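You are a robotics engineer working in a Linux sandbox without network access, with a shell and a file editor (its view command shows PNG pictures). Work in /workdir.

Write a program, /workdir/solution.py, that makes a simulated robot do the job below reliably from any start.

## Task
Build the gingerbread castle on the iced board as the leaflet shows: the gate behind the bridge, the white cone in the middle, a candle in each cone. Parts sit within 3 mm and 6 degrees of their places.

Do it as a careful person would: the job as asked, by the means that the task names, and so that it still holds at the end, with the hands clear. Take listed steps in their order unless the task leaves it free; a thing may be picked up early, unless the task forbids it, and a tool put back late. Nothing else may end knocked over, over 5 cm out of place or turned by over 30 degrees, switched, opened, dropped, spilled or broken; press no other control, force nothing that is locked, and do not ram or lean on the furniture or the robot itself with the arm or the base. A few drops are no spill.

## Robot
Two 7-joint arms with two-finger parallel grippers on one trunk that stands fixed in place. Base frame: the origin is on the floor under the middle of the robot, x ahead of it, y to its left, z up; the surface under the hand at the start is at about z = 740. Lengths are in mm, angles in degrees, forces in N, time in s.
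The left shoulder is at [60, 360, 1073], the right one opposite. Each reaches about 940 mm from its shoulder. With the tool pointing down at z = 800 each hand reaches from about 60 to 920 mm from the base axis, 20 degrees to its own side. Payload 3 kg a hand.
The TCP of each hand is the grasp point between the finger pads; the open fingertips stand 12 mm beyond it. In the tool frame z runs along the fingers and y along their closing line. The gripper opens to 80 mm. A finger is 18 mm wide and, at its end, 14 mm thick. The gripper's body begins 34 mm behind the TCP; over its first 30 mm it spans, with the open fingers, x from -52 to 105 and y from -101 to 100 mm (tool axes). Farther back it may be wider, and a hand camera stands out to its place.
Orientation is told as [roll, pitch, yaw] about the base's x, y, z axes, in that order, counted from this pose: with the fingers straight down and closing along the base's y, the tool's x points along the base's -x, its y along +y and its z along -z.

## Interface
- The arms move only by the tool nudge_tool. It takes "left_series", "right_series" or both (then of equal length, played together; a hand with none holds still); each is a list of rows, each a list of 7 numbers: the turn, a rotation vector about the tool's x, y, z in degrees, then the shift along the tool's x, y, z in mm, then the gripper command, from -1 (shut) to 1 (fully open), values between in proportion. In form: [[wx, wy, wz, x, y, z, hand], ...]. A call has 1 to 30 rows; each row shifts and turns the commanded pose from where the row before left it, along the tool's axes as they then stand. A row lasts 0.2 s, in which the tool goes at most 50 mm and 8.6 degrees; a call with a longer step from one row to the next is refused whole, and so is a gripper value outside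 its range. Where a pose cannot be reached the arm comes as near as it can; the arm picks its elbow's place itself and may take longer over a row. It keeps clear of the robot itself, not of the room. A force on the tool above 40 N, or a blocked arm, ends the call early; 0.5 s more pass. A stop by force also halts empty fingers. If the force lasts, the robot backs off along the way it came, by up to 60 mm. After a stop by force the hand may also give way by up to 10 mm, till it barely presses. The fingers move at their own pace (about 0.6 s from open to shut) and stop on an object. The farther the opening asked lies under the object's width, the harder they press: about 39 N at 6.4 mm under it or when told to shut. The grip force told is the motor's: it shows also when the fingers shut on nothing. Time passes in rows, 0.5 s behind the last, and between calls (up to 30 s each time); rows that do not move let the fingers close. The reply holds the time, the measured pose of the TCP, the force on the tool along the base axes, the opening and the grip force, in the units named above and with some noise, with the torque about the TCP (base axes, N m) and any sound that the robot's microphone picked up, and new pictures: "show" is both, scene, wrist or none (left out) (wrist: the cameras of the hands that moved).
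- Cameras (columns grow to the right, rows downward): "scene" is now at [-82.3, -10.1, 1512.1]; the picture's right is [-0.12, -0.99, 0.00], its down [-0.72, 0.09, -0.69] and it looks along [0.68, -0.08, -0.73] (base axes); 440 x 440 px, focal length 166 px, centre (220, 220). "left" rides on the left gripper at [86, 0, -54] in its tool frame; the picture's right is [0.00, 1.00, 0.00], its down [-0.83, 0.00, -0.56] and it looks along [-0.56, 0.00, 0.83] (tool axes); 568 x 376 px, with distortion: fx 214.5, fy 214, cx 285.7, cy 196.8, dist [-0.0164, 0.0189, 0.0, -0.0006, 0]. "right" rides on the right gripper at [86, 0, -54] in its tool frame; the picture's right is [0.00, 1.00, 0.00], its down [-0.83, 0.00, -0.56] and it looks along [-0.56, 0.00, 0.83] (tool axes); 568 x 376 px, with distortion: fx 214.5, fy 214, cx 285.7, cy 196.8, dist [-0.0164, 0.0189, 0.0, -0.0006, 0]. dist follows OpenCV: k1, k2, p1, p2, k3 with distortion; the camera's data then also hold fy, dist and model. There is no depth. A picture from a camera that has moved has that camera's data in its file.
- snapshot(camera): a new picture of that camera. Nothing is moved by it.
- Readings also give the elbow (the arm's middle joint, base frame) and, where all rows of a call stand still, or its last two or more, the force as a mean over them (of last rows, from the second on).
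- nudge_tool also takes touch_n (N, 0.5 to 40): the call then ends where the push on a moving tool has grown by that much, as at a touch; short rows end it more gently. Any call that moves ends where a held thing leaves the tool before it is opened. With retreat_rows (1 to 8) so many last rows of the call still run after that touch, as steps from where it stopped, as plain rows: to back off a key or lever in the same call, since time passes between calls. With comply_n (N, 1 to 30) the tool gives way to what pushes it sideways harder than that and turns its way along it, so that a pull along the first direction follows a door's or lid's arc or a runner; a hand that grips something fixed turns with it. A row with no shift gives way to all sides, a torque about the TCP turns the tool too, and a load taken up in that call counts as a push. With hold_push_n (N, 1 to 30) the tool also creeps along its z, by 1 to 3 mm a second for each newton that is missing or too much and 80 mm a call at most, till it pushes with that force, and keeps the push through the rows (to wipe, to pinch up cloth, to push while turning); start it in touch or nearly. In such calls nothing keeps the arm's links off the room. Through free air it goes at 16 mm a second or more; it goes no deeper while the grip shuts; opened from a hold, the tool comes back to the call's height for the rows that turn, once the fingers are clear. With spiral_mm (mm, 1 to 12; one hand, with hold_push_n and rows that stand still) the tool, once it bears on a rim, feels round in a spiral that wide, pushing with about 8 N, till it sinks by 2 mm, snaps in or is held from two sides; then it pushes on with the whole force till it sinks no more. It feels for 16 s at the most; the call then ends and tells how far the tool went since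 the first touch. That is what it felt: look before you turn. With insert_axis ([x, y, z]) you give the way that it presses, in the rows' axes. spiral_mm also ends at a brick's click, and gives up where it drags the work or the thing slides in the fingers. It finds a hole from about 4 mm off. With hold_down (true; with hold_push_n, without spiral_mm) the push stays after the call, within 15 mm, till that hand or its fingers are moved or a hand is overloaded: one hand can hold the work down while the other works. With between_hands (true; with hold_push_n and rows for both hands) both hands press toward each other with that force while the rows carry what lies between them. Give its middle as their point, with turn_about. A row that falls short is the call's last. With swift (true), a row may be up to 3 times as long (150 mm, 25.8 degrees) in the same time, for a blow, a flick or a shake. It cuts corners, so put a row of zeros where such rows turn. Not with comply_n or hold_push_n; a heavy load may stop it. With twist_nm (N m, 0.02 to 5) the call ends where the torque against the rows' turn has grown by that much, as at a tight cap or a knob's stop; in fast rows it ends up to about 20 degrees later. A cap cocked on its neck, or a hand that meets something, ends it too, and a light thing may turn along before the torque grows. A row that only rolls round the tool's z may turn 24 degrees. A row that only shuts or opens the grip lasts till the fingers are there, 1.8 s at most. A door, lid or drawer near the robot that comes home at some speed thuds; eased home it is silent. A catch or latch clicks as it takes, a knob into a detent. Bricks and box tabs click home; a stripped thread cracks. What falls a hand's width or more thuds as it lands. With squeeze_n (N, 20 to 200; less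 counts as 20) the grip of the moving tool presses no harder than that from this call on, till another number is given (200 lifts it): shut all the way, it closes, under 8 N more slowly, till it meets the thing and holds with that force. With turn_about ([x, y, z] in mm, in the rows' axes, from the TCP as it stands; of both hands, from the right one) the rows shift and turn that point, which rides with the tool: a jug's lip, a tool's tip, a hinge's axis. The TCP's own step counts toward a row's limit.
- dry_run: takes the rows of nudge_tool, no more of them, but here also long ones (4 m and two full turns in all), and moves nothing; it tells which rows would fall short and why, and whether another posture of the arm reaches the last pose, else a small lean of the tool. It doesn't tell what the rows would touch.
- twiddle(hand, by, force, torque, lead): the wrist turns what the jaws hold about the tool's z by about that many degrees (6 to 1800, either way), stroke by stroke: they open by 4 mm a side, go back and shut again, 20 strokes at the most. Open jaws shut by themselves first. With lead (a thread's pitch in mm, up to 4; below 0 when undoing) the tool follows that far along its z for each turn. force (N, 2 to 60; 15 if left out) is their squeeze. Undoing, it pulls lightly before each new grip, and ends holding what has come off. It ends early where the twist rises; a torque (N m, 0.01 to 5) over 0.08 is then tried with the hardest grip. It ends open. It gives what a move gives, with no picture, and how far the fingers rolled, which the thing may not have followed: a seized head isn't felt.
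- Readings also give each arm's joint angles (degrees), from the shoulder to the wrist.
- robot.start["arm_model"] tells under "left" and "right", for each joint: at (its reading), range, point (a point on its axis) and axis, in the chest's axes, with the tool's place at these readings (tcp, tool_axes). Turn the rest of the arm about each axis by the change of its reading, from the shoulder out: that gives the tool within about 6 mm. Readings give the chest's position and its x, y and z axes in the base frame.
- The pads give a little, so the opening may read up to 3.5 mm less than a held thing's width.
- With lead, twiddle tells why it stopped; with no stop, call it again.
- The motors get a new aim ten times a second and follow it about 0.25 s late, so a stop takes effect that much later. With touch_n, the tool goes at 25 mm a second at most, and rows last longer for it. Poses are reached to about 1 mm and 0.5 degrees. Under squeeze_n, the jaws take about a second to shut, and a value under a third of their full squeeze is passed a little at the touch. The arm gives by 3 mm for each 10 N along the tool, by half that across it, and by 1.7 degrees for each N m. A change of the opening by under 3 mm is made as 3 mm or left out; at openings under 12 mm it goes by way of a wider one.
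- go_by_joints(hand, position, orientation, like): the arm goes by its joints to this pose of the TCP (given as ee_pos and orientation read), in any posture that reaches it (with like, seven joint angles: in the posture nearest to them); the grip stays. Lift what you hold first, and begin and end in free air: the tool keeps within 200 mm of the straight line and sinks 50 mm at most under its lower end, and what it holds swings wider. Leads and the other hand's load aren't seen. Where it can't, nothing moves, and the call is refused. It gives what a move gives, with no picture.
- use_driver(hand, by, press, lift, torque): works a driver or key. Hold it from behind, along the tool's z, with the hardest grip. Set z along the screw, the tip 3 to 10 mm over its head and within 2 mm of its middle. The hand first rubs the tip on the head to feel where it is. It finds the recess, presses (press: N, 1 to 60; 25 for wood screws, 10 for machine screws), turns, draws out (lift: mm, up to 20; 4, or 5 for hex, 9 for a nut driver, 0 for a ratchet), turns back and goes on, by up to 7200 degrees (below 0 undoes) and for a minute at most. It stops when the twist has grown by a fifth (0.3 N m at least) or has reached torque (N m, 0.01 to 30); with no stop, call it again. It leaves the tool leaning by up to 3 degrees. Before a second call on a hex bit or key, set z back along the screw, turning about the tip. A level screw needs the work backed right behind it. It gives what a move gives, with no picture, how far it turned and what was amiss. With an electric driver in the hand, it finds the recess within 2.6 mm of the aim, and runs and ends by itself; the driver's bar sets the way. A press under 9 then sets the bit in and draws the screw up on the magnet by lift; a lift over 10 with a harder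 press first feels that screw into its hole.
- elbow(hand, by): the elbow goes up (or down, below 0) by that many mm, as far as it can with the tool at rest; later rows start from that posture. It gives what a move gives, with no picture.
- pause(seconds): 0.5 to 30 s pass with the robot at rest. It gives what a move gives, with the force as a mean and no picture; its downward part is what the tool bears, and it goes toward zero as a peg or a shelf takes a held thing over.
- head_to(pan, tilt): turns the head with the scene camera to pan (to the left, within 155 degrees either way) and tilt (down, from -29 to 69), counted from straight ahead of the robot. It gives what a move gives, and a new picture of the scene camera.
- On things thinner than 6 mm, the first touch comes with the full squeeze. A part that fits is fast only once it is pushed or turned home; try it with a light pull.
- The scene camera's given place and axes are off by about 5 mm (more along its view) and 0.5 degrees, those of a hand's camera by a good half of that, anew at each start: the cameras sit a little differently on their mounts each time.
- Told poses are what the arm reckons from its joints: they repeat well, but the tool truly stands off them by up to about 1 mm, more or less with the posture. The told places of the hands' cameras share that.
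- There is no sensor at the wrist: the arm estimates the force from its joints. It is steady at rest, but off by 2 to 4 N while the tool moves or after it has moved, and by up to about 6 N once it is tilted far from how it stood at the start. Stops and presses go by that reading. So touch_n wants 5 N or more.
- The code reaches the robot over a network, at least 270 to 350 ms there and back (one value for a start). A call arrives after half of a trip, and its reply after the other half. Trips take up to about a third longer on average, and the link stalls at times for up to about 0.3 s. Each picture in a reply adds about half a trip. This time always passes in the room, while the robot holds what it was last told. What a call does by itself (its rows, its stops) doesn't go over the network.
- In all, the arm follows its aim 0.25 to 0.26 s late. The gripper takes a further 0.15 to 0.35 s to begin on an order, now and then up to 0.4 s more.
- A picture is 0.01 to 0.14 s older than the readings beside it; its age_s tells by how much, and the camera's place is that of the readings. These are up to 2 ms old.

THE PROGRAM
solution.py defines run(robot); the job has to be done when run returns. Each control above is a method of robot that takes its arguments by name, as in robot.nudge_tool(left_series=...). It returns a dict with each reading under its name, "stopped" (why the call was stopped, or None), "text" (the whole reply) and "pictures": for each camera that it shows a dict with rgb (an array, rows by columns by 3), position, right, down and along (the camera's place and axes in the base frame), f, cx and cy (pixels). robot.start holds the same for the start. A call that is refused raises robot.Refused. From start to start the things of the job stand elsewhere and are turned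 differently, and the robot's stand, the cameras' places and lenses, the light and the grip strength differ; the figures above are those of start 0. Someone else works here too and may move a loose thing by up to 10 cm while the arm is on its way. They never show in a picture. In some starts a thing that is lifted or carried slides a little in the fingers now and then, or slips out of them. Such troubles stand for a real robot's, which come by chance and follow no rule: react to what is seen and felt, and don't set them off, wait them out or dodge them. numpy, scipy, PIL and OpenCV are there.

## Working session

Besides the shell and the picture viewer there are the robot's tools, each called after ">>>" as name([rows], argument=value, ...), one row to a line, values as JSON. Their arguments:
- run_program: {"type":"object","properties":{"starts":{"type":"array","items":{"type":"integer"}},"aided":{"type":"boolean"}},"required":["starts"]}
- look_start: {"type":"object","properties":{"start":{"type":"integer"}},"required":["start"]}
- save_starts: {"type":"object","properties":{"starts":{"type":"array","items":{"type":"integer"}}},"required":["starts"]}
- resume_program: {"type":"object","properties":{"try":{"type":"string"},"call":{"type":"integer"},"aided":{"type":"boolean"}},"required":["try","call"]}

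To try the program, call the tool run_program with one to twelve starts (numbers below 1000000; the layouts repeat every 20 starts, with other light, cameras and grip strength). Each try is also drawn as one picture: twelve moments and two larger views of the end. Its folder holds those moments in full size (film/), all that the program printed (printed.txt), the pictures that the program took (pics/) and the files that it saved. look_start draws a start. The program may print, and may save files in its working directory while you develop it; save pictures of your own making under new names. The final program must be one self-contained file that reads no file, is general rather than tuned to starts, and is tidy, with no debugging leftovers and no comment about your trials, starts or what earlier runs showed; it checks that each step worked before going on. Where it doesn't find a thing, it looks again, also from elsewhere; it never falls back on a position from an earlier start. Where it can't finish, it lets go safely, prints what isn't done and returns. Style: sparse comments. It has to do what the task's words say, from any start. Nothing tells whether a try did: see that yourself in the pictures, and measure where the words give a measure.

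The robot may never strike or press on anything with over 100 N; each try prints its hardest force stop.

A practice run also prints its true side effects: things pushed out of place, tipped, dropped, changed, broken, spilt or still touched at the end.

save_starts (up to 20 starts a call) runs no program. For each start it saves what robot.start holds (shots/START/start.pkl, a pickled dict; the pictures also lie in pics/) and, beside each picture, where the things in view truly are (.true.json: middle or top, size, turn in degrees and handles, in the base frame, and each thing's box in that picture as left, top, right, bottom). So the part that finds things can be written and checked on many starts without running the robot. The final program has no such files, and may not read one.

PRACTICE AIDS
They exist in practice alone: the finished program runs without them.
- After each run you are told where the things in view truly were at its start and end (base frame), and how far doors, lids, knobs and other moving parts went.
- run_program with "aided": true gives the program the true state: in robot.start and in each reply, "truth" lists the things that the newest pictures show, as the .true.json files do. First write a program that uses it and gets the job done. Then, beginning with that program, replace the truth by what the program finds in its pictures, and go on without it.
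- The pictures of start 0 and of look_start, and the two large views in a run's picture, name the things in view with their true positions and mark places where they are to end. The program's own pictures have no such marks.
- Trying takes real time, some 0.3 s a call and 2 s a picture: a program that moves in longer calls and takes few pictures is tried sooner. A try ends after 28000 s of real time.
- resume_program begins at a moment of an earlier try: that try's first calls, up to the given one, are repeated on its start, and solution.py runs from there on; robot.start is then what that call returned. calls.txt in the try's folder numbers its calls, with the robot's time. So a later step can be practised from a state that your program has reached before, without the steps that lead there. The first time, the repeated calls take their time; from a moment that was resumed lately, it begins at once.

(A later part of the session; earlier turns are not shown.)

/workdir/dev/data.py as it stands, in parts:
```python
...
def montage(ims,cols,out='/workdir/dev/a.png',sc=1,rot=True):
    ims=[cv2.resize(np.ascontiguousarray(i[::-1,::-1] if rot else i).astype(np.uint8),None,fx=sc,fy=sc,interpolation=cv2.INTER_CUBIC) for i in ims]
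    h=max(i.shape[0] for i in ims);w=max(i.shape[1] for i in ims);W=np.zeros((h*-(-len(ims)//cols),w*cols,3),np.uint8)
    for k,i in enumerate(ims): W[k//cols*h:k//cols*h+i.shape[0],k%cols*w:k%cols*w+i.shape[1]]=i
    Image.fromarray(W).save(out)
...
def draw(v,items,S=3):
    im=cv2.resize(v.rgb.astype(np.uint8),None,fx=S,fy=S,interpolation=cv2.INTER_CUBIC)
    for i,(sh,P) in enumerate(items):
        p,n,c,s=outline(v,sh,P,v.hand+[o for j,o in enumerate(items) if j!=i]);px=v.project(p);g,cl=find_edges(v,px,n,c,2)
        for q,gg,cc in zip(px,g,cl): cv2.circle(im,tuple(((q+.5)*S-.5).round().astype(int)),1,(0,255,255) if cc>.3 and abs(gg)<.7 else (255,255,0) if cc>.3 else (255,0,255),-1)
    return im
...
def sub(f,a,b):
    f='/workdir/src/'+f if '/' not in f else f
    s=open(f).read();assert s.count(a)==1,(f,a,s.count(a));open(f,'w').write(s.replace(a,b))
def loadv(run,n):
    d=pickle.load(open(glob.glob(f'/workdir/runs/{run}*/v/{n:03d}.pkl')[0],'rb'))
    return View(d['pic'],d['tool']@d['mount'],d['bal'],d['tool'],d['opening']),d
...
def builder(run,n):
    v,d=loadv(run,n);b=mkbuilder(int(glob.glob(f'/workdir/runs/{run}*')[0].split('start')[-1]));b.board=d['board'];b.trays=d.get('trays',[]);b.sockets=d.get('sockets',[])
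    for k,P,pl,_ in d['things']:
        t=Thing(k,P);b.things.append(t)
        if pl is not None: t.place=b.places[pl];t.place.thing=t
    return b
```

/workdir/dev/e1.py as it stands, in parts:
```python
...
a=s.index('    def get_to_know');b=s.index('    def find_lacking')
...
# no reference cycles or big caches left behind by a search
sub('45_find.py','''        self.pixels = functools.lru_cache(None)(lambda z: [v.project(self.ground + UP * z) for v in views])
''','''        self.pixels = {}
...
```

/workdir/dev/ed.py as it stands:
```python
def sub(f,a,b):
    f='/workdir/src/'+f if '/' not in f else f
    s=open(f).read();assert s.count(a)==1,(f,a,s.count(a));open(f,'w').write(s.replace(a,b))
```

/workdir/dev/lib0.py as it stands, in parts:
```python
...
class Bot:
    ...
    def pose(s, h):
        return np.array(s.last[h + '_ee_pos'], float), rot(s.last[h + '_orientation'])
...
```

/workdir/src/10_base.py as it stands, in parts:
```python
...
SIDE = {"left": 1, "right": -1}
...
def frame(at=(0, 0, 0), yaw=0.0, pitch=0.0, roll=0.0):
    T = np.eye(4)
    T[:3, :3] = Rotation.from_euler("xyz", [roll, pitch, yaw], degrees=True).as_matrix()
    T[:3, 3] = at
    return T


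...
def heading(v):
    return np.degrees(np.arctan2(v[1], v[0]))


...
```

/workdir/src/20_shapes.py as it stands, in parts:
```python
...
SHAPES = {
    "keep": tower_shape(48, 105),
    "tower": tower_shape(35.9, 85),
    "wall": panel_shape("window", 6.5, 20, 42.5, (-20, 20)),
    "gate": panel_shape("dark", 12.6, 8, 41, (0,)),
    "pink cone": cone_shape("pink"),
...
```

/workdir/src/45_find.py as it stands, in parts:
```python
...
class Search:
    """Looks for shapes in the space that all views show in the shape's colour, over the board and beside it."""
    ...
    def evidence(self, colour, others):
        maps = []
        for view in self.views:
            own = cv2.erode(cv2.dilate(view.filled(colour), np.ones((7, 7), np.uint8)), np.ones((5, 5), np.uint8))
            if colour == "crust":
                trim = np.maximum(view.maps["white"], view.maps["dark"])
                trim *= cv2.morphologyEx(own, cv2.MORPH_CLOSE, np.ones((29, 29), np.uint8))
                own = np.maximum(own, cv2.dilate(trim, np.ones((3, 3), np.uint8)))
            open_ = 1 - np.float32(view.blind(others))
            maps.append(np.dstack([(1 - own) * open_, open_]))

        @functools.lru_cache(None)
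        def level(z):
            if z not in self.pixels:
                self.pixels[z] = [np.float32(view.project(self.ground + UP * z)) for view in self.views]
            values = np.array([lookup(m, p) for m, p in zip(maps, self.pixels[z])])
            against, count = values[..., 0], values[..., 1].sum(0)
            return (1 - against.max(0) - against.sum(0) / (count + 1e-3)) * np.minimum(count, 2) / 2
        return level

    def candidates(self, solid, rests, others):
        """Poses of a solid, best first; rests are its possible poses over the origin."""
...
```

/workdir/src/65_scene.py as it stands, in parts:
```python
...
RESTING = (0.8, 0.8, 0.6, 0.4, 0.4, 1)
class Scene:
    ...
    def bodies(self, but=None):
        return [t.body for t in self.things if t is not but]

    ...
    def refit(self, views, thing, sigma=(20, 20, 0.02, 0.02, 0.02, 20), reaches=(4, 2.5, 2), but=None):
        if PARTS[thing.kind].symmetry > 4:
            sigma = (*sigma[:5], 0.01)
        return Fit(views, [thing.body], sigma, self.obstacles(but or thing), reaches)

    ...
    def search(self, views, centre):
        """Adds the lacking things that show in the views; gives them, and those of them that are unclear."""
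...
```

View /workdir/dev/a.png

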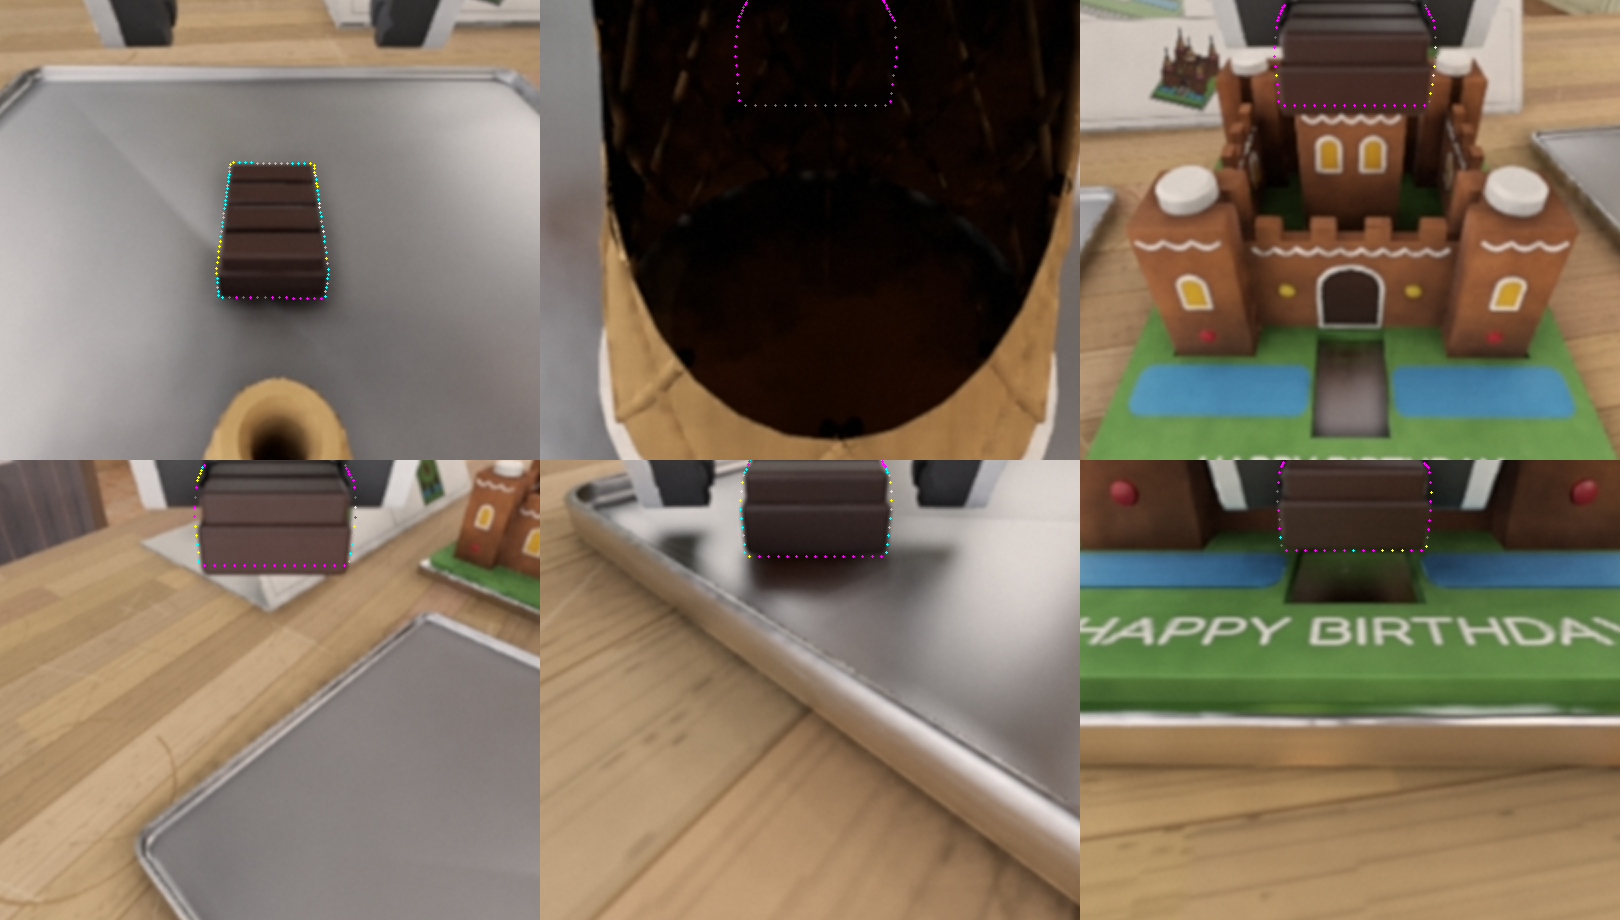

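```bash
cd /workdir && grep -n "search\|TROUBLE\|  look" runs/018_start140/log.txt | head -32 | cut -c1-420; cat > dev/t.py <<'E'
exec(open('dev/data.py').read())
vs=[loadv('018_start140',n)[0] for n in (4,5,6)]
b=builder('018_start140',7)
b2=builder('018_start140',60)
print([(t.kind,t.pose[:3,3],heading(t.pose[:,0])) for t in b.things])
print([(k,P[:3,3],heading(P[:,0])) for k,P in b2.sockets])
ims=[draw(v,b.bodies(),2)[100:700,150:1000] for v in vs]
montage(ims,2)
E
python3 dev/t.py
```

```text
1:  look 1 right [535.8 -47.4 898.5] [  0.1  -5.1 -32.2] open 79.9 t=7 elb [ 206. -271. 1351.]
2:  look 2 right [ 514.2 -119.5  893.1] [ -0.1 -14.7  27.9] open 79.9 t=11 elb [ 178. -313. 1374.]
3:  look 3 right [ 585.3 -140.5  899.5] [ 0.  -5.2 88.1] open 79.9 t=17 elb [ 223. -310. 1351.]
5:  look 4 right [ 504.  -392.9  952.9] [ 0.1 -5.2 -4.1] open 79.9 t=23 elb [  93. -366. 1398.]
6:  look 5 right [ 604.2 -407.9  958.6] [ 0.2 20.2 55.7] open 79.9 t=28 elb [ 215. -356. 1361.]
7:  look 6 right [ 589.4 -361.6  955. ] [ -0.1  10.2 -63.9] open 79.9 t=35 elb [ 185. -368. 1374.]
8:  search 8.6s [('gate', 684, -400, 743, 84, 0), ('wall', 743, -406, 743, 84, 0), ('wall', 569, -389, 743, 84, 0), ('candle', 500, -423, 744, 0, 0), ('candle', 503, -383, 743, 0, 0), ('candle', 507, -343, 743, 0, 0), ('candle', 496, -463, 743, 0, 0), ('candle', 511, -303, 744, 0, 0)] unsure []
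9:  look 7 left [ 550.8 -107.3  898.4] [ 0.4 -4.7 21. ] open 79.9 t=55 elb [ 244.  203. 1293.]
10:  look 8 left [542.4 -32.  893.7] [  0.1 -15.2 -39.1] open 79.9 t=62 elb [ 213.  242. 1336.]
11:  look 9 left [617.5 -25.4 897.4] [ -0.1  -4.9 -99.2] open 79.9 t=68 elb [ 264.  232. 1294.]
13:  look 10 left [506.2 254.  952.6] [ -0.1  -5.2 -13.5] open 79.9 t=74 elb [ 107.  358. 1396.]
14:  look 11 left [606.7 238.4 959.7] [ -0.1  20.2 -73.1] open 79.9 t=78 elb [ 212.  295. 1354.]
15:  look 12 left [579.4 198.4 955.7] [-0.1  9.9 46.4] open 79.9 t=86 elb [ 190.  318. 1370.]
16:  search 7.5s [('keep', 735, 219, 744, 87, 0), ('tower', 652, 133, 744, 87, 0), ('tower', 660, 312, 744, -2, 0), ('tower', 739, 309, 744, -91, 0), ('tower', 732, 129, 744, -92, 0), ('pink cone', 510, 319, 744, 0, 0), ('white cone', 579, 226, 744, 0, 0), ('pink cone', 583, 316, 744, 0, 0), ('pink cone', 506, 229, 744, 0, 0), ('pink cone', 575, 135, 744, 0, 0), ('bridge', 656, 222, 743, 87, 0)] unsure ['pink cone']
17:  look 13 left [569.2 293.4 914.3] [  0.3  -5.1 -58.2] open 79.9 t=100 elb [ 179.  343. 1377.]
18:  search 9.8s [('keep', 736, 219, 744, 87, 0), ('tower', 652, 132, 744, 87, 0), ('tower', 660, 312, 744, -2, 0), ('tower', 740, 309, 744, -92, 0), ('tower', 732, 129, 744, -92, 0), ('pink cone', 583, 316, 744, 0, 0), ('white cone', 579, 226, 744, 0, 0), ('pink cone', 506, 229, 744, 0, 0), ('pink cone', 510, 319, 744, 0, 0), ('pink cone', 575, 135, 744, 0, 0), ('bridge', 656, 222, 744, 87, 0)] unsure []
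19:  look 14 right [ 515.3 -133.   952.5] [ 0.3 -4.8 26.3] open 79.9 t=120 elb [ 141. -322. 1387.]
20:  look 15 right [608.4 -92.8 959.5] [ 0.1 19.9 86.4] open 79.9 t=125 elb [ 248. -280. 1328.]
21:  look 16 right [572.7 -61.4 955.4] [ -0.2   9.8 -33. ] open 79.9 t=131 elb [ 218. -285. 1349.]
22:  search 0.5s [] unsure []
23:  look 17 right [ 502.7 -392.9  952.6] [ 0.  -5.2 -4.3] open 79.9 t=138 elb [  92. -361. 1398.]
24:  look 18 right [ 603.3 -407.1  960.1] [-0.1 20.  55.5] open 79.9 t=143 elb [ 213. -363. 1362.]
25:  look 19 right [ 589.7 -362.   955.3] [  0.   10.1 -63.9] open 79.9 t=149 elb [ 186. -363. 1374.]
26:  search 1.0s [] unsure []
27:  look 20 left [506.4 254.6 953. ] [  0.1  -4.7 -13.2] open 79.9 t=159 elb [ 105.  349. 1396.]
28:  look 21 left [606.1 237.8 958.9] [  0.1  20.  -73.3] open 79.9 t=164 elb [ 215.  306. 1355.]
29:  look 22 left [579.6 199.1 955.1] [ 0.2 10.2 46.7] open 79.9 t=170 elb [ 191.  316. 1369.]
30:  search 0.6s [] unsure []
31:TROUBLE not found: wall call 57
33:  look 23 left [735.8 219.5 889.1] [  0.2   0.  -92.7] open 69.1 t=180 elb [ 308.  305. 1278.]
37:  look 24 left [735.9 219.5 827. ] [  0.2   0.  -92.7] open 69.1 t=185 elb [ 328.  301. 1251.]
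40:  look 25 left [629.9 -81.6 955.8] [  0.2   0.  -85.4] open 48.1 t=195 elb [ 266.  208. 1275.]
[('gate', array([ 684.91, -400.65,  744.  ]), np.float64(84.87472617225514)), ('wall', array([ 743.11, -406.16,  744.  ]), np.float64(84.97721758710713)), ('wall', array([ 569.59, -389.86,  744.  ]), np.float64(84.9237845271866)), ('candle', array([ 500.13, -423.16,  744.  ]), np.float64(3.2949282381602457e-06)), ('candle', array([ 503.88, -383.42,  744.  ]), np.float64(3.6372809196359183e-06)), ('candle', array([ 507.98, -343.43,  744.  ]), np.float64(1.96286408614189e-06)), ('candle', array([ 496.47, -463.13,  744.  ]), np.float64(-6.255133471683187e-06)), ('candle', array([ 511.83, -303.48,  744.  ]), np.float64(5.903486042785961e-08))]
[('gate', array([ 684.91, -400.65,  744.  ]), np.float64(84.87472617225514)), ('wall', array([ 743.11, -406.16,  744.  ]), np.float64(84.97721758710713)), ('wall', array([ 569.59, -389.86,  744.  ]), np.float64(84.9237845271866)), ('candle', array([ 500.13, -423.16,  744.  ]), np.float64(3.2949282381602457e-06)), ('candle', array([ 503.88, -383.42,  744.  ]), np.float64(3.6372809196359183e-06)), ('candle', array([ 507.98, -343.43,  744.  ]), np.float64(1.96286408614189e-06)), ('candle', array([ 496.47, -463.13,  744.  ]), np.float64(-6.255133471683187e-06)), ('candle', array([ 511.83, -303.48,  744.  ]), np.float64(5.903486042785961e-08))]
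```

View /workdir/dev/a.png

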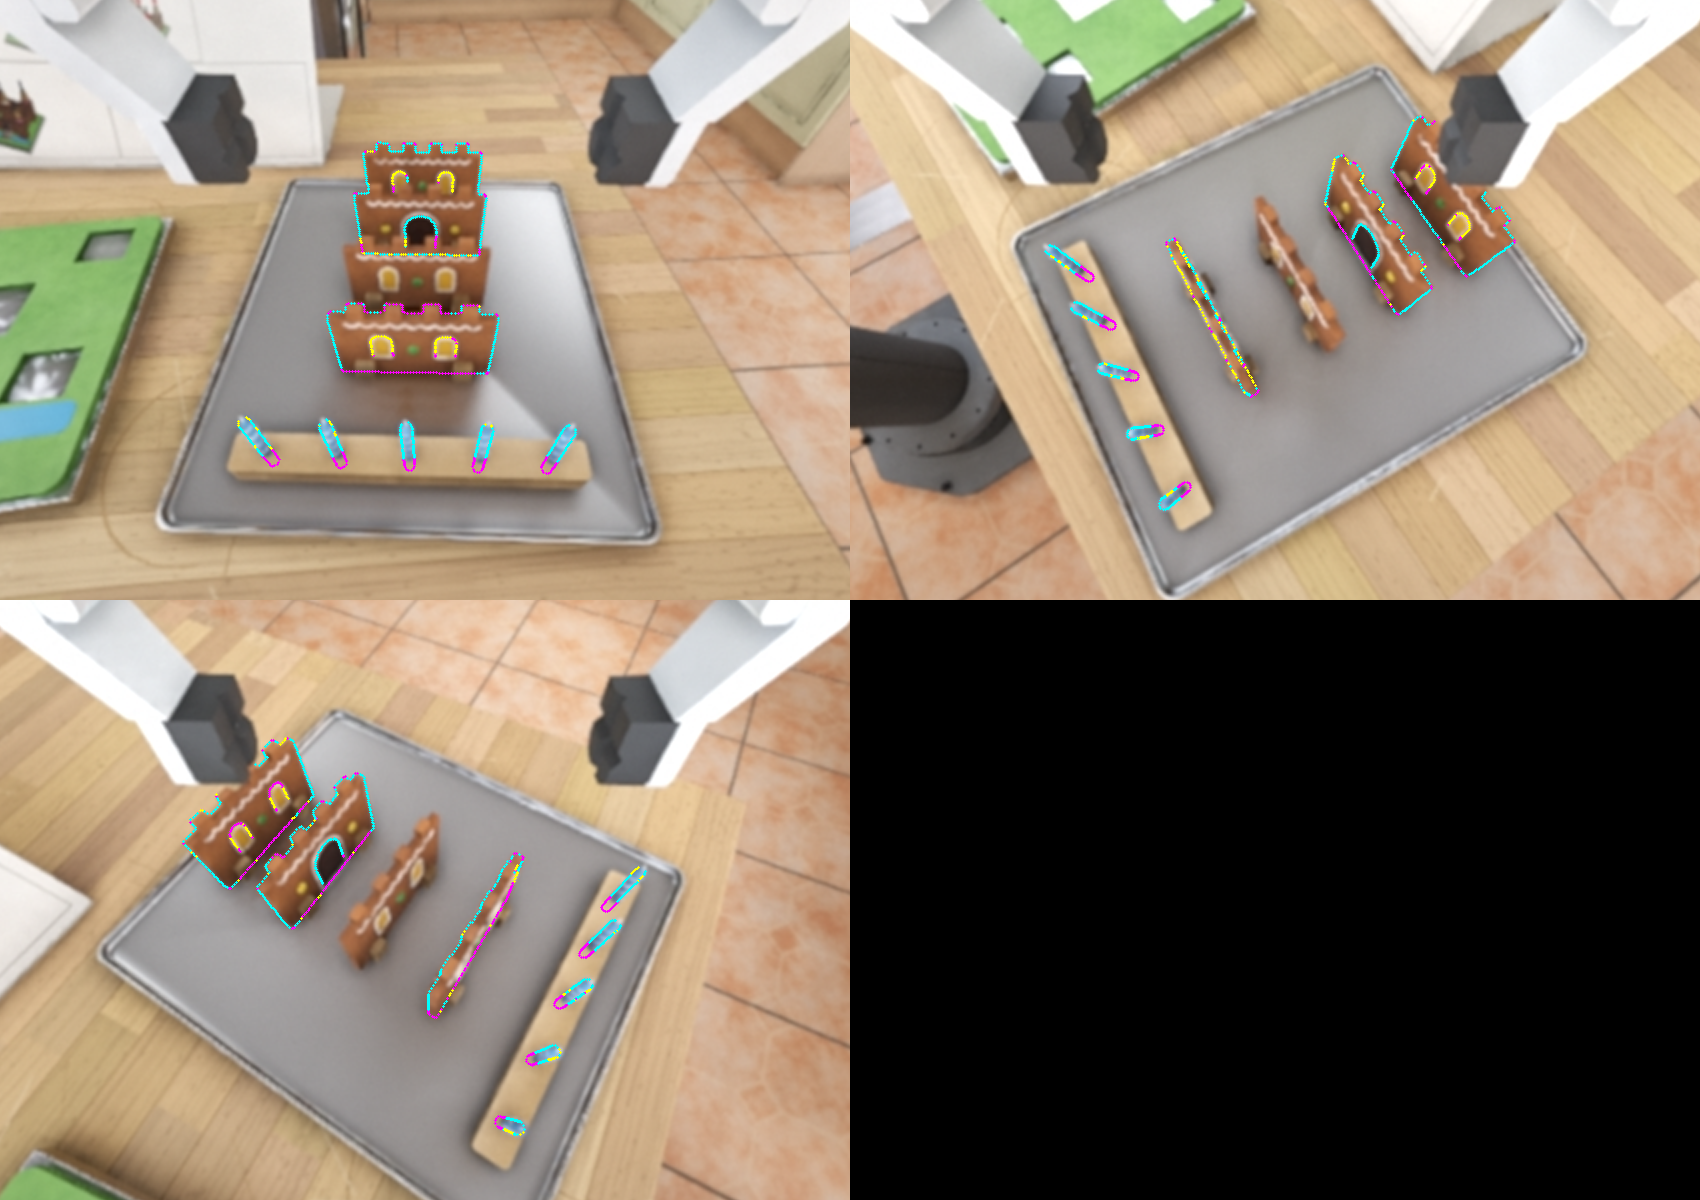

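```bash
cd /workdir && cat > dev/t.py <<'E'
exec(open('dev/data.py').read())
vs=[loadv('018_start140',n)[0] for n in (4,5,6)]
b=builder('018_start140',7)
centre=b.centre+(0,-315,0)
sp=Search(vs,centre,b.board)
ims=[]
for others in (b.bodies(),[]):
  lv=sp.evidence('crust',others)
  for z in (8,22,36,50):
    m=lv(float(z)); im=np.dstack([np.clip((m+1)*127,0,255)]*3)[60:170,50:150]
    ims.append(cv2.resize(im,None,fx=4,fy=4,interpolation=cv2.INTER_NEAREST))
montage(ims,4)
for P in sp.candidates(SHAPES['wall'].solids[0],[frame(yaw=y) for y in range(0,180,6)],b.bodies()): print(P[:3,3],heading(P[:,0]))
E
python3 dev/t.py
```

```text
[ 642.08 -392.54  744.  ] 102.0
```

View /workdir/dev/a.png

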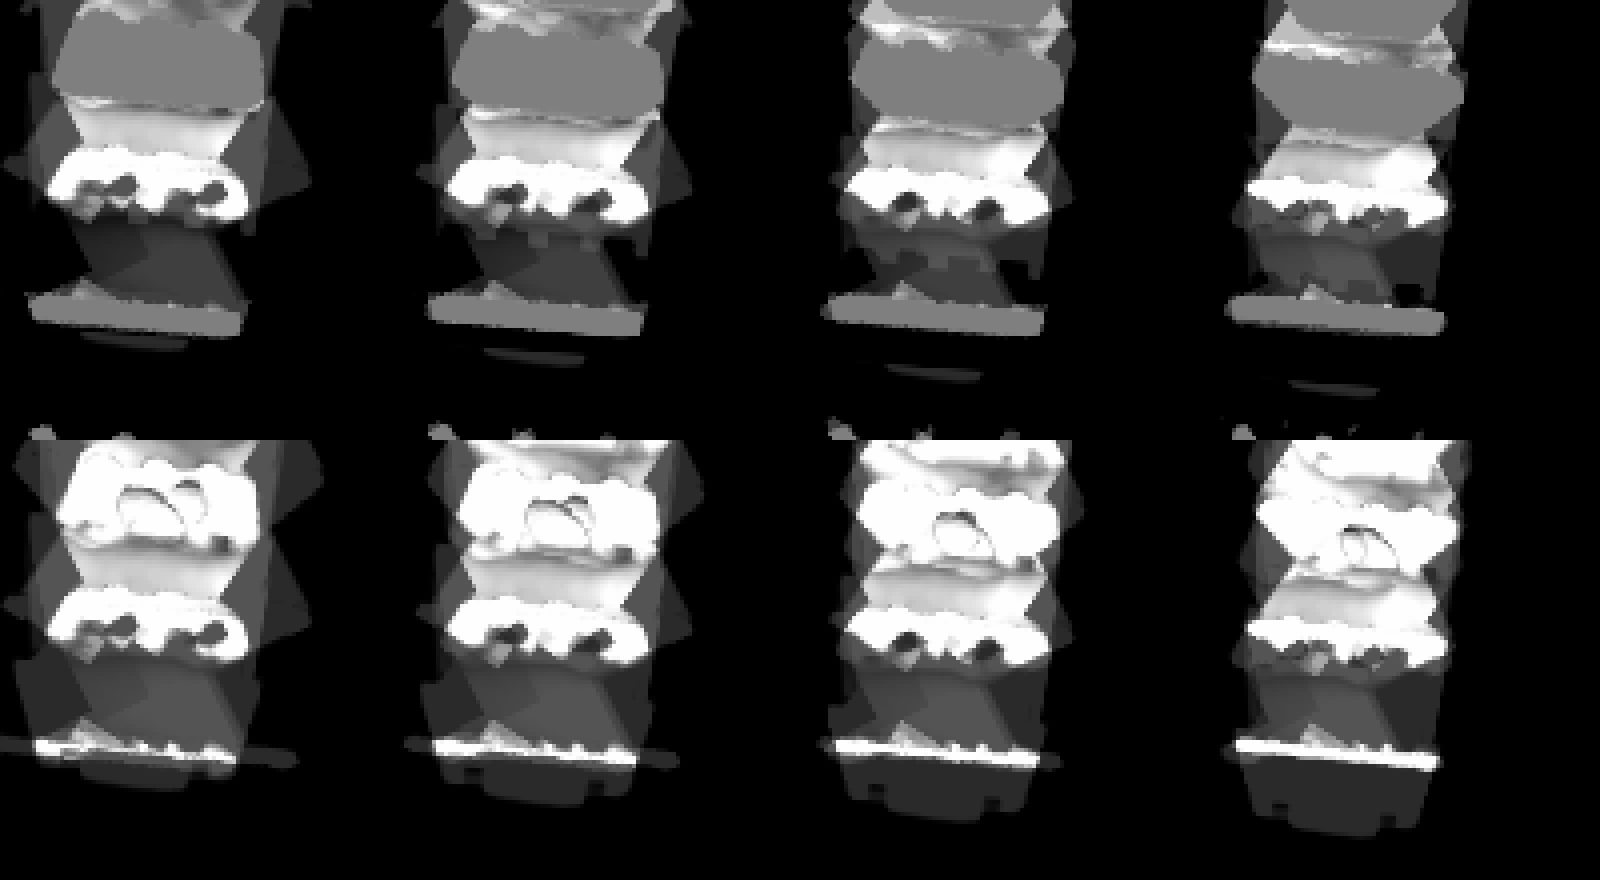

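```bash
cd /workdir && cat dev/ts.py; ls runs | sed 's/_start.*//' | uniq -c; du -sh runs; df -h . | tail -1
```

```text
# initial surveys: shares of accepted / rejected candidates against the truth
exec(open('/workdir/dev/data.py').read())
import time
rows=[]
_sh=Scene.shows
def sh(self,thing,fit):
    r=_sh(self,thing,fit);rows.append((thing,fit.share,fit.support,0,r));return r
Scene.shows=sh
def truths(ds): return list({(t['name'],tuple(t['centre'])):t for d in ds for t in d['truth'] or []}.values())
for run in sorted(x.split('/')[-1] for p in sys.argv[1:] for x in glob.glob(f'/workdir/runs/{p}*')):
    L=open(f'/workdir/runs/{run}/log.txt').read().split('\n');S=[i for i,l in enumerate(L) if l.startswith('  search')]
    looks=[[int(x.split()[1]) for x in L[:i] if x.startswith('  look')][-3:] for i in S[:3]]
    done=set()
    for ns in looks:
        vs,ds=zip(*[loadv(run,n) for n in ns])
        if ds[0]['arm'] in done: continue
        done.add(ds[0]['arm']);b=builder(run,ns[0]);rows.clear();t0=time.time()
        c=b.centre+(0,315*SIDE[ds[0]['arm']],0);f,u=b.search(list(vs),c);T=truths(ds)
        def err(t):
            e=[np.linalg.norm(np.array(x['centre'])-t.middle) for x in T if KIND.get(x['name'],'').split()[-1:]==t.kind.split()[-1:] or {KIND.get(x['name']),t.kind}=={'wall','gate'}];return min(e,default=99)
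        q2=sorted((round(float(b.refit(list(vs),t,RESTING,(3,2)).share),2),round(float(presence(vs,*t.body,b.obstacles(t))[0]),2),t.kind) for t in f)
        acc=[r for r in rows if r[4]];rej=[r for r in rows if not r[4]]
        print(run[4:],ds[0]['arm'][0],len(f),'uns',len(u),'err %.1f'%max(e for e in map(err,f) if e<30),q2[:2],min(q[1] for q in q2),'z',{round(t.foot) for t in f},'minq %.2f %s'%min((r[1],r[0].kind) for r in acc),'rej',len(rej),['%s %.2f %.2f %d'%(r[0].kind,r[1],r[3],err(r[0])) for r in sorted(rej,key=lambda r:-r[1])[:2] if r[1]>.25],'%.0fs'%(time.time()-t0),flush=True)
      1 002
      1 003
      1 004
      1 005
      6 006
      1 007
      1 008
      3 009
      7 010
      1 011
      1 012
     12 013
     10 014
     12 015
     12 016
     12 017
     12 018
9.1G	runs
/dev/vda        252G   11G   71G  13% /
```

```bash
cd /workdir && cat > dev/ts.py <<'E'
# first surveys of stored runs: how many things are found. usage: ts.py ARM(r/l/rl) PREFIX...
exec(open('/workdir/dev/data.py').read())
import time
for run in sorted(x.split('/')[-1] for p in sys.argv[2:] for x in glob.glob(f'/workdir/runs/{p}*')):
    try: L=open(f'/workdir/runs/{run}/log.txt').read().split('\n')
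    except OSError: continue
    S=[i for i,l in enumerate(L) if l.startswith('  search')]
    looks=[[int(x.split()[1]) for x in L[:i] if x.startswith('  look')][-3:] for i in S[:4]]
    done=set();out=[]
    for ns in looks:
        vs,ds=zip(*[loadv(run,n) for n in ns]);a=ds[0]['arm']
        if a in done or a[0] not in sys.argv[1]: continue
        done.add(a);b=builder(run,ns[0]);t0=time.time()
        c=b.centre+(0,315*SIDE[a],0);f,u=b.search(list(vs),c)
        out.append('%s %d uns %d minq %.2f %.0fs'%(a[0],len(f),len(u),min(b.refit(list(vs),t,RESTING,(3,2)).share for t in f),time.time()-t0))
    print(run,*out,flush=True)
E
python3 - <<'E'
import sys; sys.path.insert(0,'dev')
from ed import sub
sub('45_find.py','''                trim = np.maximum(view.maps["white"], view.maps["dark"])
''','''                trim = np.max([view.maps[c] for c in ("white", "dark", "wafer")], 0)
''')
E
(OMP_NUM_THREADS=1 python3 dev/ts.py r 018 016 > /tmp/a.txt &  OMP_NUM_THREADS=1 python3 dev/ts.py r 017 013 > /tmp/b.txt; wait); cat /tmp/a.txt /tmp/b.txt | cut -c5- | paste - - -
```

```text
start100 r 9 uns 0 minq 0.57 7s	start101 r 9 uns 0 minq 0.59 6s	start102 r 9 uns 0 minq 0.57 6s
start104 r 9 uns 0 minq 0.59 6s	start105 r 9 uns 0 minq 0.54 7s	start106 r 9 uns 0 minq 0.55 6s
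start107 r 9 uns 0 minq 0.58 6s	start108 r 9 uns 0 minq 0.57 5s	start113 r 9 uns 0 minq 0.51 6s
start114 r 9 uns 0 minq 0.54 6s	start117 r 9 uns 0 minq 0.56 6s	start119 r 9 uns 0 minq 0.45 5s
start130 r 9 uns 0 minq 0.56 7s	start140 r 9 uns 0 minq 0.47 6s	start141 r 9 uns 0 minq 0.57 6s
start142 r 9 uns 0 minq 0.58 6s	start143 r 9 uns 0 minq 0.53 5s	start144 r 9 uns 0 minq 0.48 6s
start145 r 9 uns 0 minq 0.55 7s	start146 r 9 uns 0 minq 0.59 6s	start147 r 9 uns 0 minq 0.56 6s
start148 r 9 uns 0 minq 0.57 6s	start154 r 9 uns 0 minq 0.59 6s	start157 r 9 uns 0 minq 0.57 6s
start41 r 9 uns 0 minq 0.58 6s	start42 r 9 uns 0 minq 0.60 6s	start43 r 9 uns 0 minq 0.56 5s
start45 r 9 uns 0 minq 0.58 6s	start46 r 9 uns 0 minq 0.51 6s	start49 r 9 uns 0 minq 0.51 6s
start50 r 9 uns 0 minq 0.57 6s	start51 r 9 uns 0 minq 0.58 6s	start52 r 9 uns 0 minq 0.61 6s
start55 r 9 uns 0 minq 0.58 7s	start56 r 9 uns 0 minq 0.56 7s	start58 r 9 uns 0 minq 0.57 6s
start123 r 9 uns 0 minq 0.56 5s	start128 r 9 uns 0 minq 0.59 6s	start129 r 9 uns 0 minq 0.55 6s
start130 r 9 uns 0 minq 0.56 7s	start131 r 9 uns 0 minq 0.53 5s	start132 r 9 uns 0 minq 0.56 6s
start133 r 9 uns 0 minq 0.58 6s	start134 r 9 uns 0 minq 0.55 5s	start135 r 9 uns 0 minq 0.48 6s
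start136 r 9 uns 0 minq 0.57 6s	start138 r 9 uns 0 minq 0.47 6s	start139 r 9 uns 0 minq 0.48 6s
```

```bash
cd /workdir && (OMP_NUM_THREADS=1 python3 dev/ts.py l 018 016 > /tmp/a.txt &  OMP_NUM_THREADS=1 python3 dev/ts.py l 017 013 > /tmp/b.txt; wait); cat /tmp/a.txt /tmp/b.txt | cut -c10- | paste - - - -; grep -n -B12 -A14 "slipped" runs/018_start142/log.txt | grep -v "  fit" | cut -c1-200
```

```text
100 l 11 uns 1 minq 0.53 6s	101 l 11 uns 0 minq 0.50 6s	102 l 11 uns 0 minq 0.52 6s	104 l 11 uns 0 minq 0.44 6s
105 l 11 uns 0 minq 0.51 6s	106 l 11 uns 0 minq 0.49 6s	107 l 11 uns 1 minq 0.44 6s	108 l 11 uns 1 minq 0.55 6s
113 l 11 uns 0 minq 0.50 6s	114 l 11 uns 0 minq 0.48 6s	117 l 11 uns 0 minq 0.51 6s	119 l 11 uns 0 minq 0.51 6s
130 l 11 uns 0 minq 0.47 6s	140 l 11 uns 1 minq 0.52 6s	141 l 11 uns 0 minq 0.44 6s	142 l 11 uns 0 minq 0.50 6s
143 l 11 uns 0 minq 0.48 5s	144 l 11 uns 0 minq 0.48 6s	145 l 11 uns 0 minq 0.49 6s	146 l 11 uns 0 minq 0.49 6s
147 l 11 uns 1 minq 0.50 6s	148 l 11 uns 1 minq 0.47 6s	154 l 11 uns 0 minq 0.50 6s	157 l 11 uns 0 minq 0.43 6s
41 l 11 uns 0 minq 0.53 6s	42 l 11 uns 0 minq 0.46 5s	43 l 11 uns 0 minq 0.51 6s	45 l 11 uns 0 minq 0.50 6s
46 l 11 uns 0 minq 0.48 6s	49 l 11 uns 1 minq 0.49 6s	50 l 11 uns 0 minq 0.48 6s	51 l 11 uns 0 minq 0.48 5s
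52 l 11 uns 0 minq 0.41 6s	55 l 11 uns 0 minq 0.46 6s	56 l 11 uns 1 minq 0.52 6s	58 l 11 uns 0 minq 0.51 6s
123 l 11 uns 1 minq 0.51 6s	128 l 11 uns 1 minq 0.53 6s	129 l 11 uns 0 minq 0.54 6s	130 l 11 uns 0 minq 0.44 6s
131 l 11 uns 0 minq 0.51 6s	132 l 11 uns 0 minq 0.54 6s	133 l 11 uns 1 minq 0.50 6s	134 l 11 uns 0 minq 0.50 5s
135 l 11 uns 1 minq 0.44 6s	136 l 11 uns 1 minq 0.49 6s	138 l 11 uns 0 minq 0.54 6s	139 l 11 uns 0 minq 0.44 5s
```

```bash
cd /workdir; grep -v "  fit" runs/018_start142/log.txt | awk '/look 29 /{f=1} f{print; n++} n>22{exit}' | cut -c1-220; for r in runs/01[3-8]*; do grep -H "SLID" $r/log.txt 2>/dev/null| grep -v bridge | cut -c6-120; done | head -50; cat runs/018_start142/printed.txt | head -20
```

```text
  look 29 right [729.4 -94.3 834.4] [ -0.  -10.   -4.6] open 36.1 t=231 elb [ 324. -274. 1245.]
    feel False err [ 0.1 -1.1 -0.2] [0.  0.4 0.1] F [0.2, 0.7, -2.1]
    near err [-0.3  0.6 -0.2] [ 0.  -0.1  0.1]
    feel False err [0.3 0.2 1.8] [-0.2 -0.1  0.1] F [-0.6, 0.1, 1.1]
  look 30 right [728.7 -94.3 877.4] [  0.1 -10.   -4.1] open 50.2 t=241 elb [ 310. -279. 1266.]
PLAN 1 tower left direct cost 0.5 grasp 0 [  0.  -92.1] [  0.  -94.5] short 0.0 0.1s
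  look 31 left [721.7 176.3 868.4] [  0.1   0.  -92. ] open 58.1 t=252 elb [ 303.  270. 1271.]
    feel False err [0.2 0.1 0.7] [-0.1  0.   0. ] F [0.3, 0.0, 0.9]
  look 32 left [720.6 176.3 807.4] [  0.1   0.  -92.1] open 58.1 t=256 elb [ 322.  265. 1243.]
    stop left stopped in row 6 (left hand): the held thing left the tool [] [0.7, -0.4, -0.9] t=262 [720.  177.3 953.1] open 25.8
TROUBLE the left arm was stopped: stopped in row 6 (left hand): the held thing left the tool; the commanded pose is now the measured one call 112
  look 33 left [618.7 206.4 953. ] [  0.1  -4.9 -15.4] open 80.2 t=270 elb [ 198.  316. 1366.]
  look 34 left [717.8 185.2 960.2] [  0.2  19.8 -75.1] open 80.2 t=274 elb [ 298.  275. 1279.]
  look 35 left [689.8 147.  955. ] [ 0.2 10.  44.6] open 80.2 t=280 elb [ 272.  274. 1306.]
  search 0.6s [] unsure []
  look 36 right [557.7 -77.5 951.7] [-0.1 -4.8 29.5] open 80.2 t=290 elb [ 189. -303. 1368.]
  look 37 right [649.2 -33.8 960.3] [ 0.2 19.8 89.4] open 80.2 t=295 elb [ 285. -248. 1282.]
  look 38 right [612.5  -4.5 955.2] [  0.    9.7 -30.2] open 80.2 t=301 elb [ 255. -255. 1313.]
  search 0.6s [] unsure []
  look 39 right [ 543.4 -344.4  951.9] [-0.1 -4.9  2. ] open 80.2 t=309 elb [ 129. -359. 1392.]
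  look 40 right [ 644.4 -348.4  959.2] [ 0.  20.2 61.6] open 80.2 t=315 elb [ 242. -336. 1343.]
  look 41 right [ 626.4 -304.8  955.9] [  0.4  10.1 -57.7] open 80.2 t=323 elb [ 215. -355. 1360.]
  search 0.7s [] unsure []
013_start41/log.txt:    SLID pink cone [-1.   0.2  1.5 -0.3  0.2 -0. ]
013_start41/log.txt:    SLID candle [ 0.8  0.   0.7  0.1 -1.3  0. ]
013_start41/log.txt:    SLID candle [ 1.5  0.1  0.1  0.1 -1.6  0. ]
013_start41/log.txt:    SLID candle [ 0.1  0.   1.5  0.  -0.9 -0. ]
013_start42/log.txt:    SLID wall [  1.3  -0.  -18.9  -0.1  -1.1  -0.1]
013_start43/log.txt:    SLID candle [ 1.  -0.   0.5  0.  -1.1 -0. ]
013_start46/log.txt:    SLID candle [  3.5  -0.1 -19.5  -0.1  -3.   -0. ]
013_start49/log.txt:    SLID pink cone [-1.1 -0.  -2.1 -0.  -0.  -0. ]
013_start49/log.txt:    SLID candle [ 0.9 -0.   1.  -0.1 -1.3 -0. ]
013_start49/log.txt:    SLID candle [ 1.1 -0.   0.4 -0.1 -1.1 -0. ]
013_start49/log.txt:    SLID candle [  1.6  -0.  -11.8  -0.   -1.8   0. ]
013_start49/log.txt:    SLID candle [ -1.6   0.1 -13.7   0.1   1.6   0. ]
013_start51/log.txt:    SLID white cone [-1.  -0.   1.7 -0.1 -0.3 -0. ]
013_start51/log.txt:    SLID candle [ -0.4   0.1 -21.4   0.    0.3   0. ]
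013_start51/log.txt:    SLID candle [  3.1   0.  -16.2  -0.   -3.   -0. ]
013_start52/log.txt:    SLID candle [ 1.8  0.1 -0.1  0.1 -2.2 -0. ]
013_start52/log.txt:    SLID candle [ 1.5  0.1  0.4  0.1 -2.3  0. ]
013_start58/log.txt:    SLID wall [  0.9   0.1 -18.5   0.   -0.7  -0.1]
014_start64/log.txt:    SLID pink cone [ -0.3   0.1 -12.8  -0.1   0.9   0. ]
014_start67/log.txt:    SLID pink cone [ -0.5  -0.  -19.6  -0.1   0.6   0. ]
014_start67/log.txt:    SLID white cone [  1.1   0.  -28.    0.1  -0.3  -0. ]
014_start69/log.txt:    SLID pink cone [ -0.1   0.  -19.6  -0.1   1.1  -0. ]
014_start70/log.txt:    SLID keep [ -0.1   0.2 -18.3   0.1  -0.3   0.1]
014_start70/log.txt:    SLID tower [ -0.2  -0.4 -20.7   0.3   0.1  -0. ]
014_start70/log.txt:    SLID tower [  0.3   0.3 -19.4   0.2  -0.3  -0. ]
014_start72/log.txt:    SLID tower [ -0.3   0.3 -35.6  -0.6   0.2  -0. ]
014_start73/log.txt:    SLID tower [  0.2  -1.  -33.9   0.1  -0.1  -0. ]
015_start82/log.txt:    SLID wall [ -1.9   0.  -20.    0.    0.8  -0.1]
015_start82/log.txt:    SLID wall [  0.8  -0.1 -19.6  -0.   -1.   -0.1]
015_start82/log.txt:    SLID pink cone [-0.7  0.  -1.7  0.  -0.1 -0. ]
015_start85/log.txt:    SLID candle [ 0.1  0.1  1.8  0.1 -0.2  0. ]
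015_start88/log.txt:    SLID pink cone [-1.7 -0.   1.2 -0.1  0.6  0. ]
015_start88/log.txt:    SLID pink cone [-0.9  0.1 -2.6 -0.   0.5  0. ]
015_start93/log.txt:    SLID tower [ -0.4  -1.6 -20.   -0.1   0.2  -0.1]
015_start93/log.txt:    SLID pink cone [-0.8 -0.1 -2.7  0.  -0.   0. ]
015_start93/log.txt:    SLID candle [ -2.2  -0.  -16.4  -0.    2.2   0. ]
015_start93/log.txt:    SLID candle [ 0.5  0.1  3.2  0.  -0.5 -0. ]
015_start96/log.txt:    SLID candle [ 0.1 -0.   2.1 -0.  -0.7 -0. ]
016_start100/log.txt:    SLID candle [ -1.5   0.1 -14.    0.    1.5   0. ]
016_start105/log.txt:    SLID candle [ 0.9  0.   1.1  0.  -1.  -0. ]
016_start113/log.txt:    SLID tower [  0.1  -0.4 -12.9  -0.   -0.1   0.1]
016_start114/log.txt:    SLID tower [  0.    0.3 -21.1   0.4  -0.1   0. ]
017_start129/log.txt:    SLID tower [ -0.2  -0.7 -19.7   0.2   0.1  -0.1]
017_start131/log.txt:    SLID tower [ -0.5  -0.1 -19.8  -0.   -0.3   0. ]
017_start131/log.txt:    SLID candle [ -0.6   0.  -15.5   0.    0.6   0. ]
017_start135/log.txt:    SLID pink cone [-0.4  0.1 -2.6  0.1 -0.2 -0. ]
017_start139/log.txt:    SLID gate [  0.5   0.1 -23.7   0.   -0.2  -0.1]
017_start139/log.txt:    SLID candle [ 0.1 -0.   2.   0.  -0.6 -0. ]
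018_start144/log.txt:    SLID candle [ 1.7  0.  -0.1  0.1 -1.7  0. ]
018_start145/log.txt:    SLID candle [ 1.7  0.1  0.5  0.1 -1.9  0. ]
Setback: the left arm was stopped: stopped in row 6 (left hand): the held thing left the tool; the commanded pose is now the measured one.
Setback: not found: tower.
Setback: not found: tower.
Setback: not found: tower.
Setback: not found: tower.
Setback: not found: tower.
Setback: not found: tower.
Not done, not in place: 1 x tower, 1 x gate, 3 x wall, 1 x bridge, 4 x pink cone, 1 x white cone, 5 x candle
calls [245, 94] clock 710.7 cpu 73 MB 182
```

```bash
cd /workdir && cat dev/mc.py; cat dev/drop.py; grep -v "  fit" runs/013_start58/log.txt | grep -B3 -A14 "SLIP call 162" | cut -c1-200; grep -c . runs/018_start142/calls.txt; sed -n 108,114p runs/018_start142/calls.txt | cut -c1-150
```

```text
# planner feasibility when the part that is next has been moved
exec(open('/workdir/dev/plansim.py').read().split("def sim")[0])
Arm.move=lambda *a,**k:None;Arm.can_follow=lambda *a:True;Builder.make_way=lambda *a:None
def fresh(s):
    L=layout(s);b=mkbuilder(s);b.board=[P for k,P in L if k=='board'][0];K=[P for k,P in L if k=='keep'][0]
    pan=[(k,P) for k,P in L if k in('wall','gate')];pan0=[t.pose for t in ref if t.kind in('wall','gate')]
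    R0=frame(np.mean([p[:3,3] for p in pan0],0),-95);R=frame(np.mean([p[:3,3] for k,p in pan],0),heading(pan[0][1][:,0]))
    b.things=[Thing(k,P) for k,P in pan]+[Thing(t.kind,(R@inverse(R0) if t.kind=='candle' else K@inverse(K0))@t.pose) for t in ref if t.kind not in('wall','gate')]
    b.trays=[at_height(K@frame(yaw=90)@frame((-112,0,0)),TABLE),at_height(R@frame(yaw=90)@frame((-32,0,0)),TABLE)]
    b.sockets=[(t.kind,t.pose) for t in b.things if PARTS[t.kind].socket]
    return b
def trial(s,kind,seed,mingap=6):
    rng=np.random.default_rng(seed);b=fresh(s);skip=rng.integers(PARTS[kind].count)
    while (p:=b.next_place()).kind!=kind or skip:
        if p.kind==kind: skip-=1
        ts=[t for t in b.loose if t.kind==p.kind];t=ts[rng.integers(len(ts))];t.pose=b.board@p.pose;t.place=p;p.thing=t
    ts=[t for t in b.loose if t.kind==kind];t=ts[rng.integers(len(ts))]
    for _ in range(200):
        a=rng.uniform(0,7);P=shifted(t.pose,rng.uniform(50,100)*np.array([np.cos(a),np.sin(a),0]))
        if gap_between(t.shape,P,b.bodies(t)+[(RIMS,b.trays[0])])>mingap and (abs(apply(inverse(b.trays[0]),P[:3,3])[:2])<TRAY_SIZE/2).all(): break
    else: return 'nospot'
    t.pose=P;out=[];at=apply(inverse(b.trays[0]),P[:3,3])[:2].round();g=gap_between(t.shape,P,b.bodies(t),60);t0=time.time()
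    try:
        for _ in range(9):
            if t.place: break
            place=b.next_place();p=b.plan(place);p.thing.pose=p.put.pose
            if p.place: p.thing.place=place;place.thing=p.thing
            out.append(('' if p.place else '*')+p.thing.kind[0]+p.arm.name[0].upper()+'%.0f'%p.cost+('h' if PARTS[p.thing.kind].grasps[p.grasp][2,3]>20 and PARTS[p.thing.kind].grasps[0][2,3]<20 else ''))
        else: out.append('FAIL loop')
    except Trouble as e: out.append('FAIL')
    return '%s gap%.0f %s %.0fs'%(at,g,' '.join(out),time.time()-t0)
if __name__=='__main__':
    kind=sys.argv[1]
    for seed in range(int(sys.argv[2]),int(sys.argv[3])): print(kind,seed,trial(seed%20,kind,seed),flush=True)


# ================================================================ drop experiment
_RNG = [None]; _DROP = [None]
_send2 = Arm.send
def send2(self, rows, **o):
    if self.load and _DROP[0] is not None and any(abs(x) > 1e-6 for r in rows for x in r[:6]):
        k = _DROP[0]; _DROP[0] -= len(rows)
        if k < len(rows):
            _DROP[0] = None; g = min(1, (self.opening + 7) / 40 - 1); load, self.load = self.load, None
            _send2(self, [r if i < k else [*r[:6], g] for i, r in enumerate(rows[:k + 3])] + [[0] * 6 + [g]] * 2)
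            say('DROP', load.kind, self.tool[:3, 3], 'call', self.robot.n); self.load = load
            return _send2(self, [[0] * 6 + [-1]])
    return _send2(self, rows, **o)
Arm.send = send2
def run(robot):
    b = Builder(robot); seed = int(abs(robot.start['right_ee_pos'][0] * 10 + robot.start['pictures']['scene']['rgb'].sum())); rng = np.random.default_rng(seed)
    b.get_to_know()
    first, last = PLANS[int(round(b.centre[0] / 2)) * 2] if int(round(b.centre[0] / 2)) * 2 in PLANS else list(PLANS.values())[seed % len(PLANS)]
    say('EXP', first, last); n = 0
    while (place := b.next_place()) and n <= last:
        try:
            job = b.plan(place); _DROP[0] = int(rng.integers(3, 30)) if n >= first else None
            b.pick(job); b.put(job.arm, job.put.pose, job.place)
            if not job.place: continue
        except Trouble as t:
            at = job.arm.tool[:3, 3].copy(); job.arm.load = None; _DROP[0] = None
            if job.thing in b.things: b.forget(job.thing)
            place.thing = True
            try:
                for side in SURVEY[:3]: b.look_at(b.nearest_arm(at), np.r_[at[:2], ICING], *side)
            except Trouble: pass
        n += 1
    for at in (*b.trays, b.centre):
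        for side in SURVEY[:3]: b.look_at(b.nearest_arm(at), np.r_[at[:2], ICING], *side)
    print('exp', first, last, 'calls', _N)
PLANS = {-1: (0, 8), -2: (5, 9), -3: (9, 14), -4: (10, 19), -5: (1, 8), -6: (15, 19)}
283
108 255.4 s nudge_tool
109 256.5 s nudge_tool
110 259.1 s nudge_tool
111 260.5 s nudge_tool
112 262.5 s nudge_tool
113 263.6 s nudge_tool
114 267.1 s nudge_tool
```

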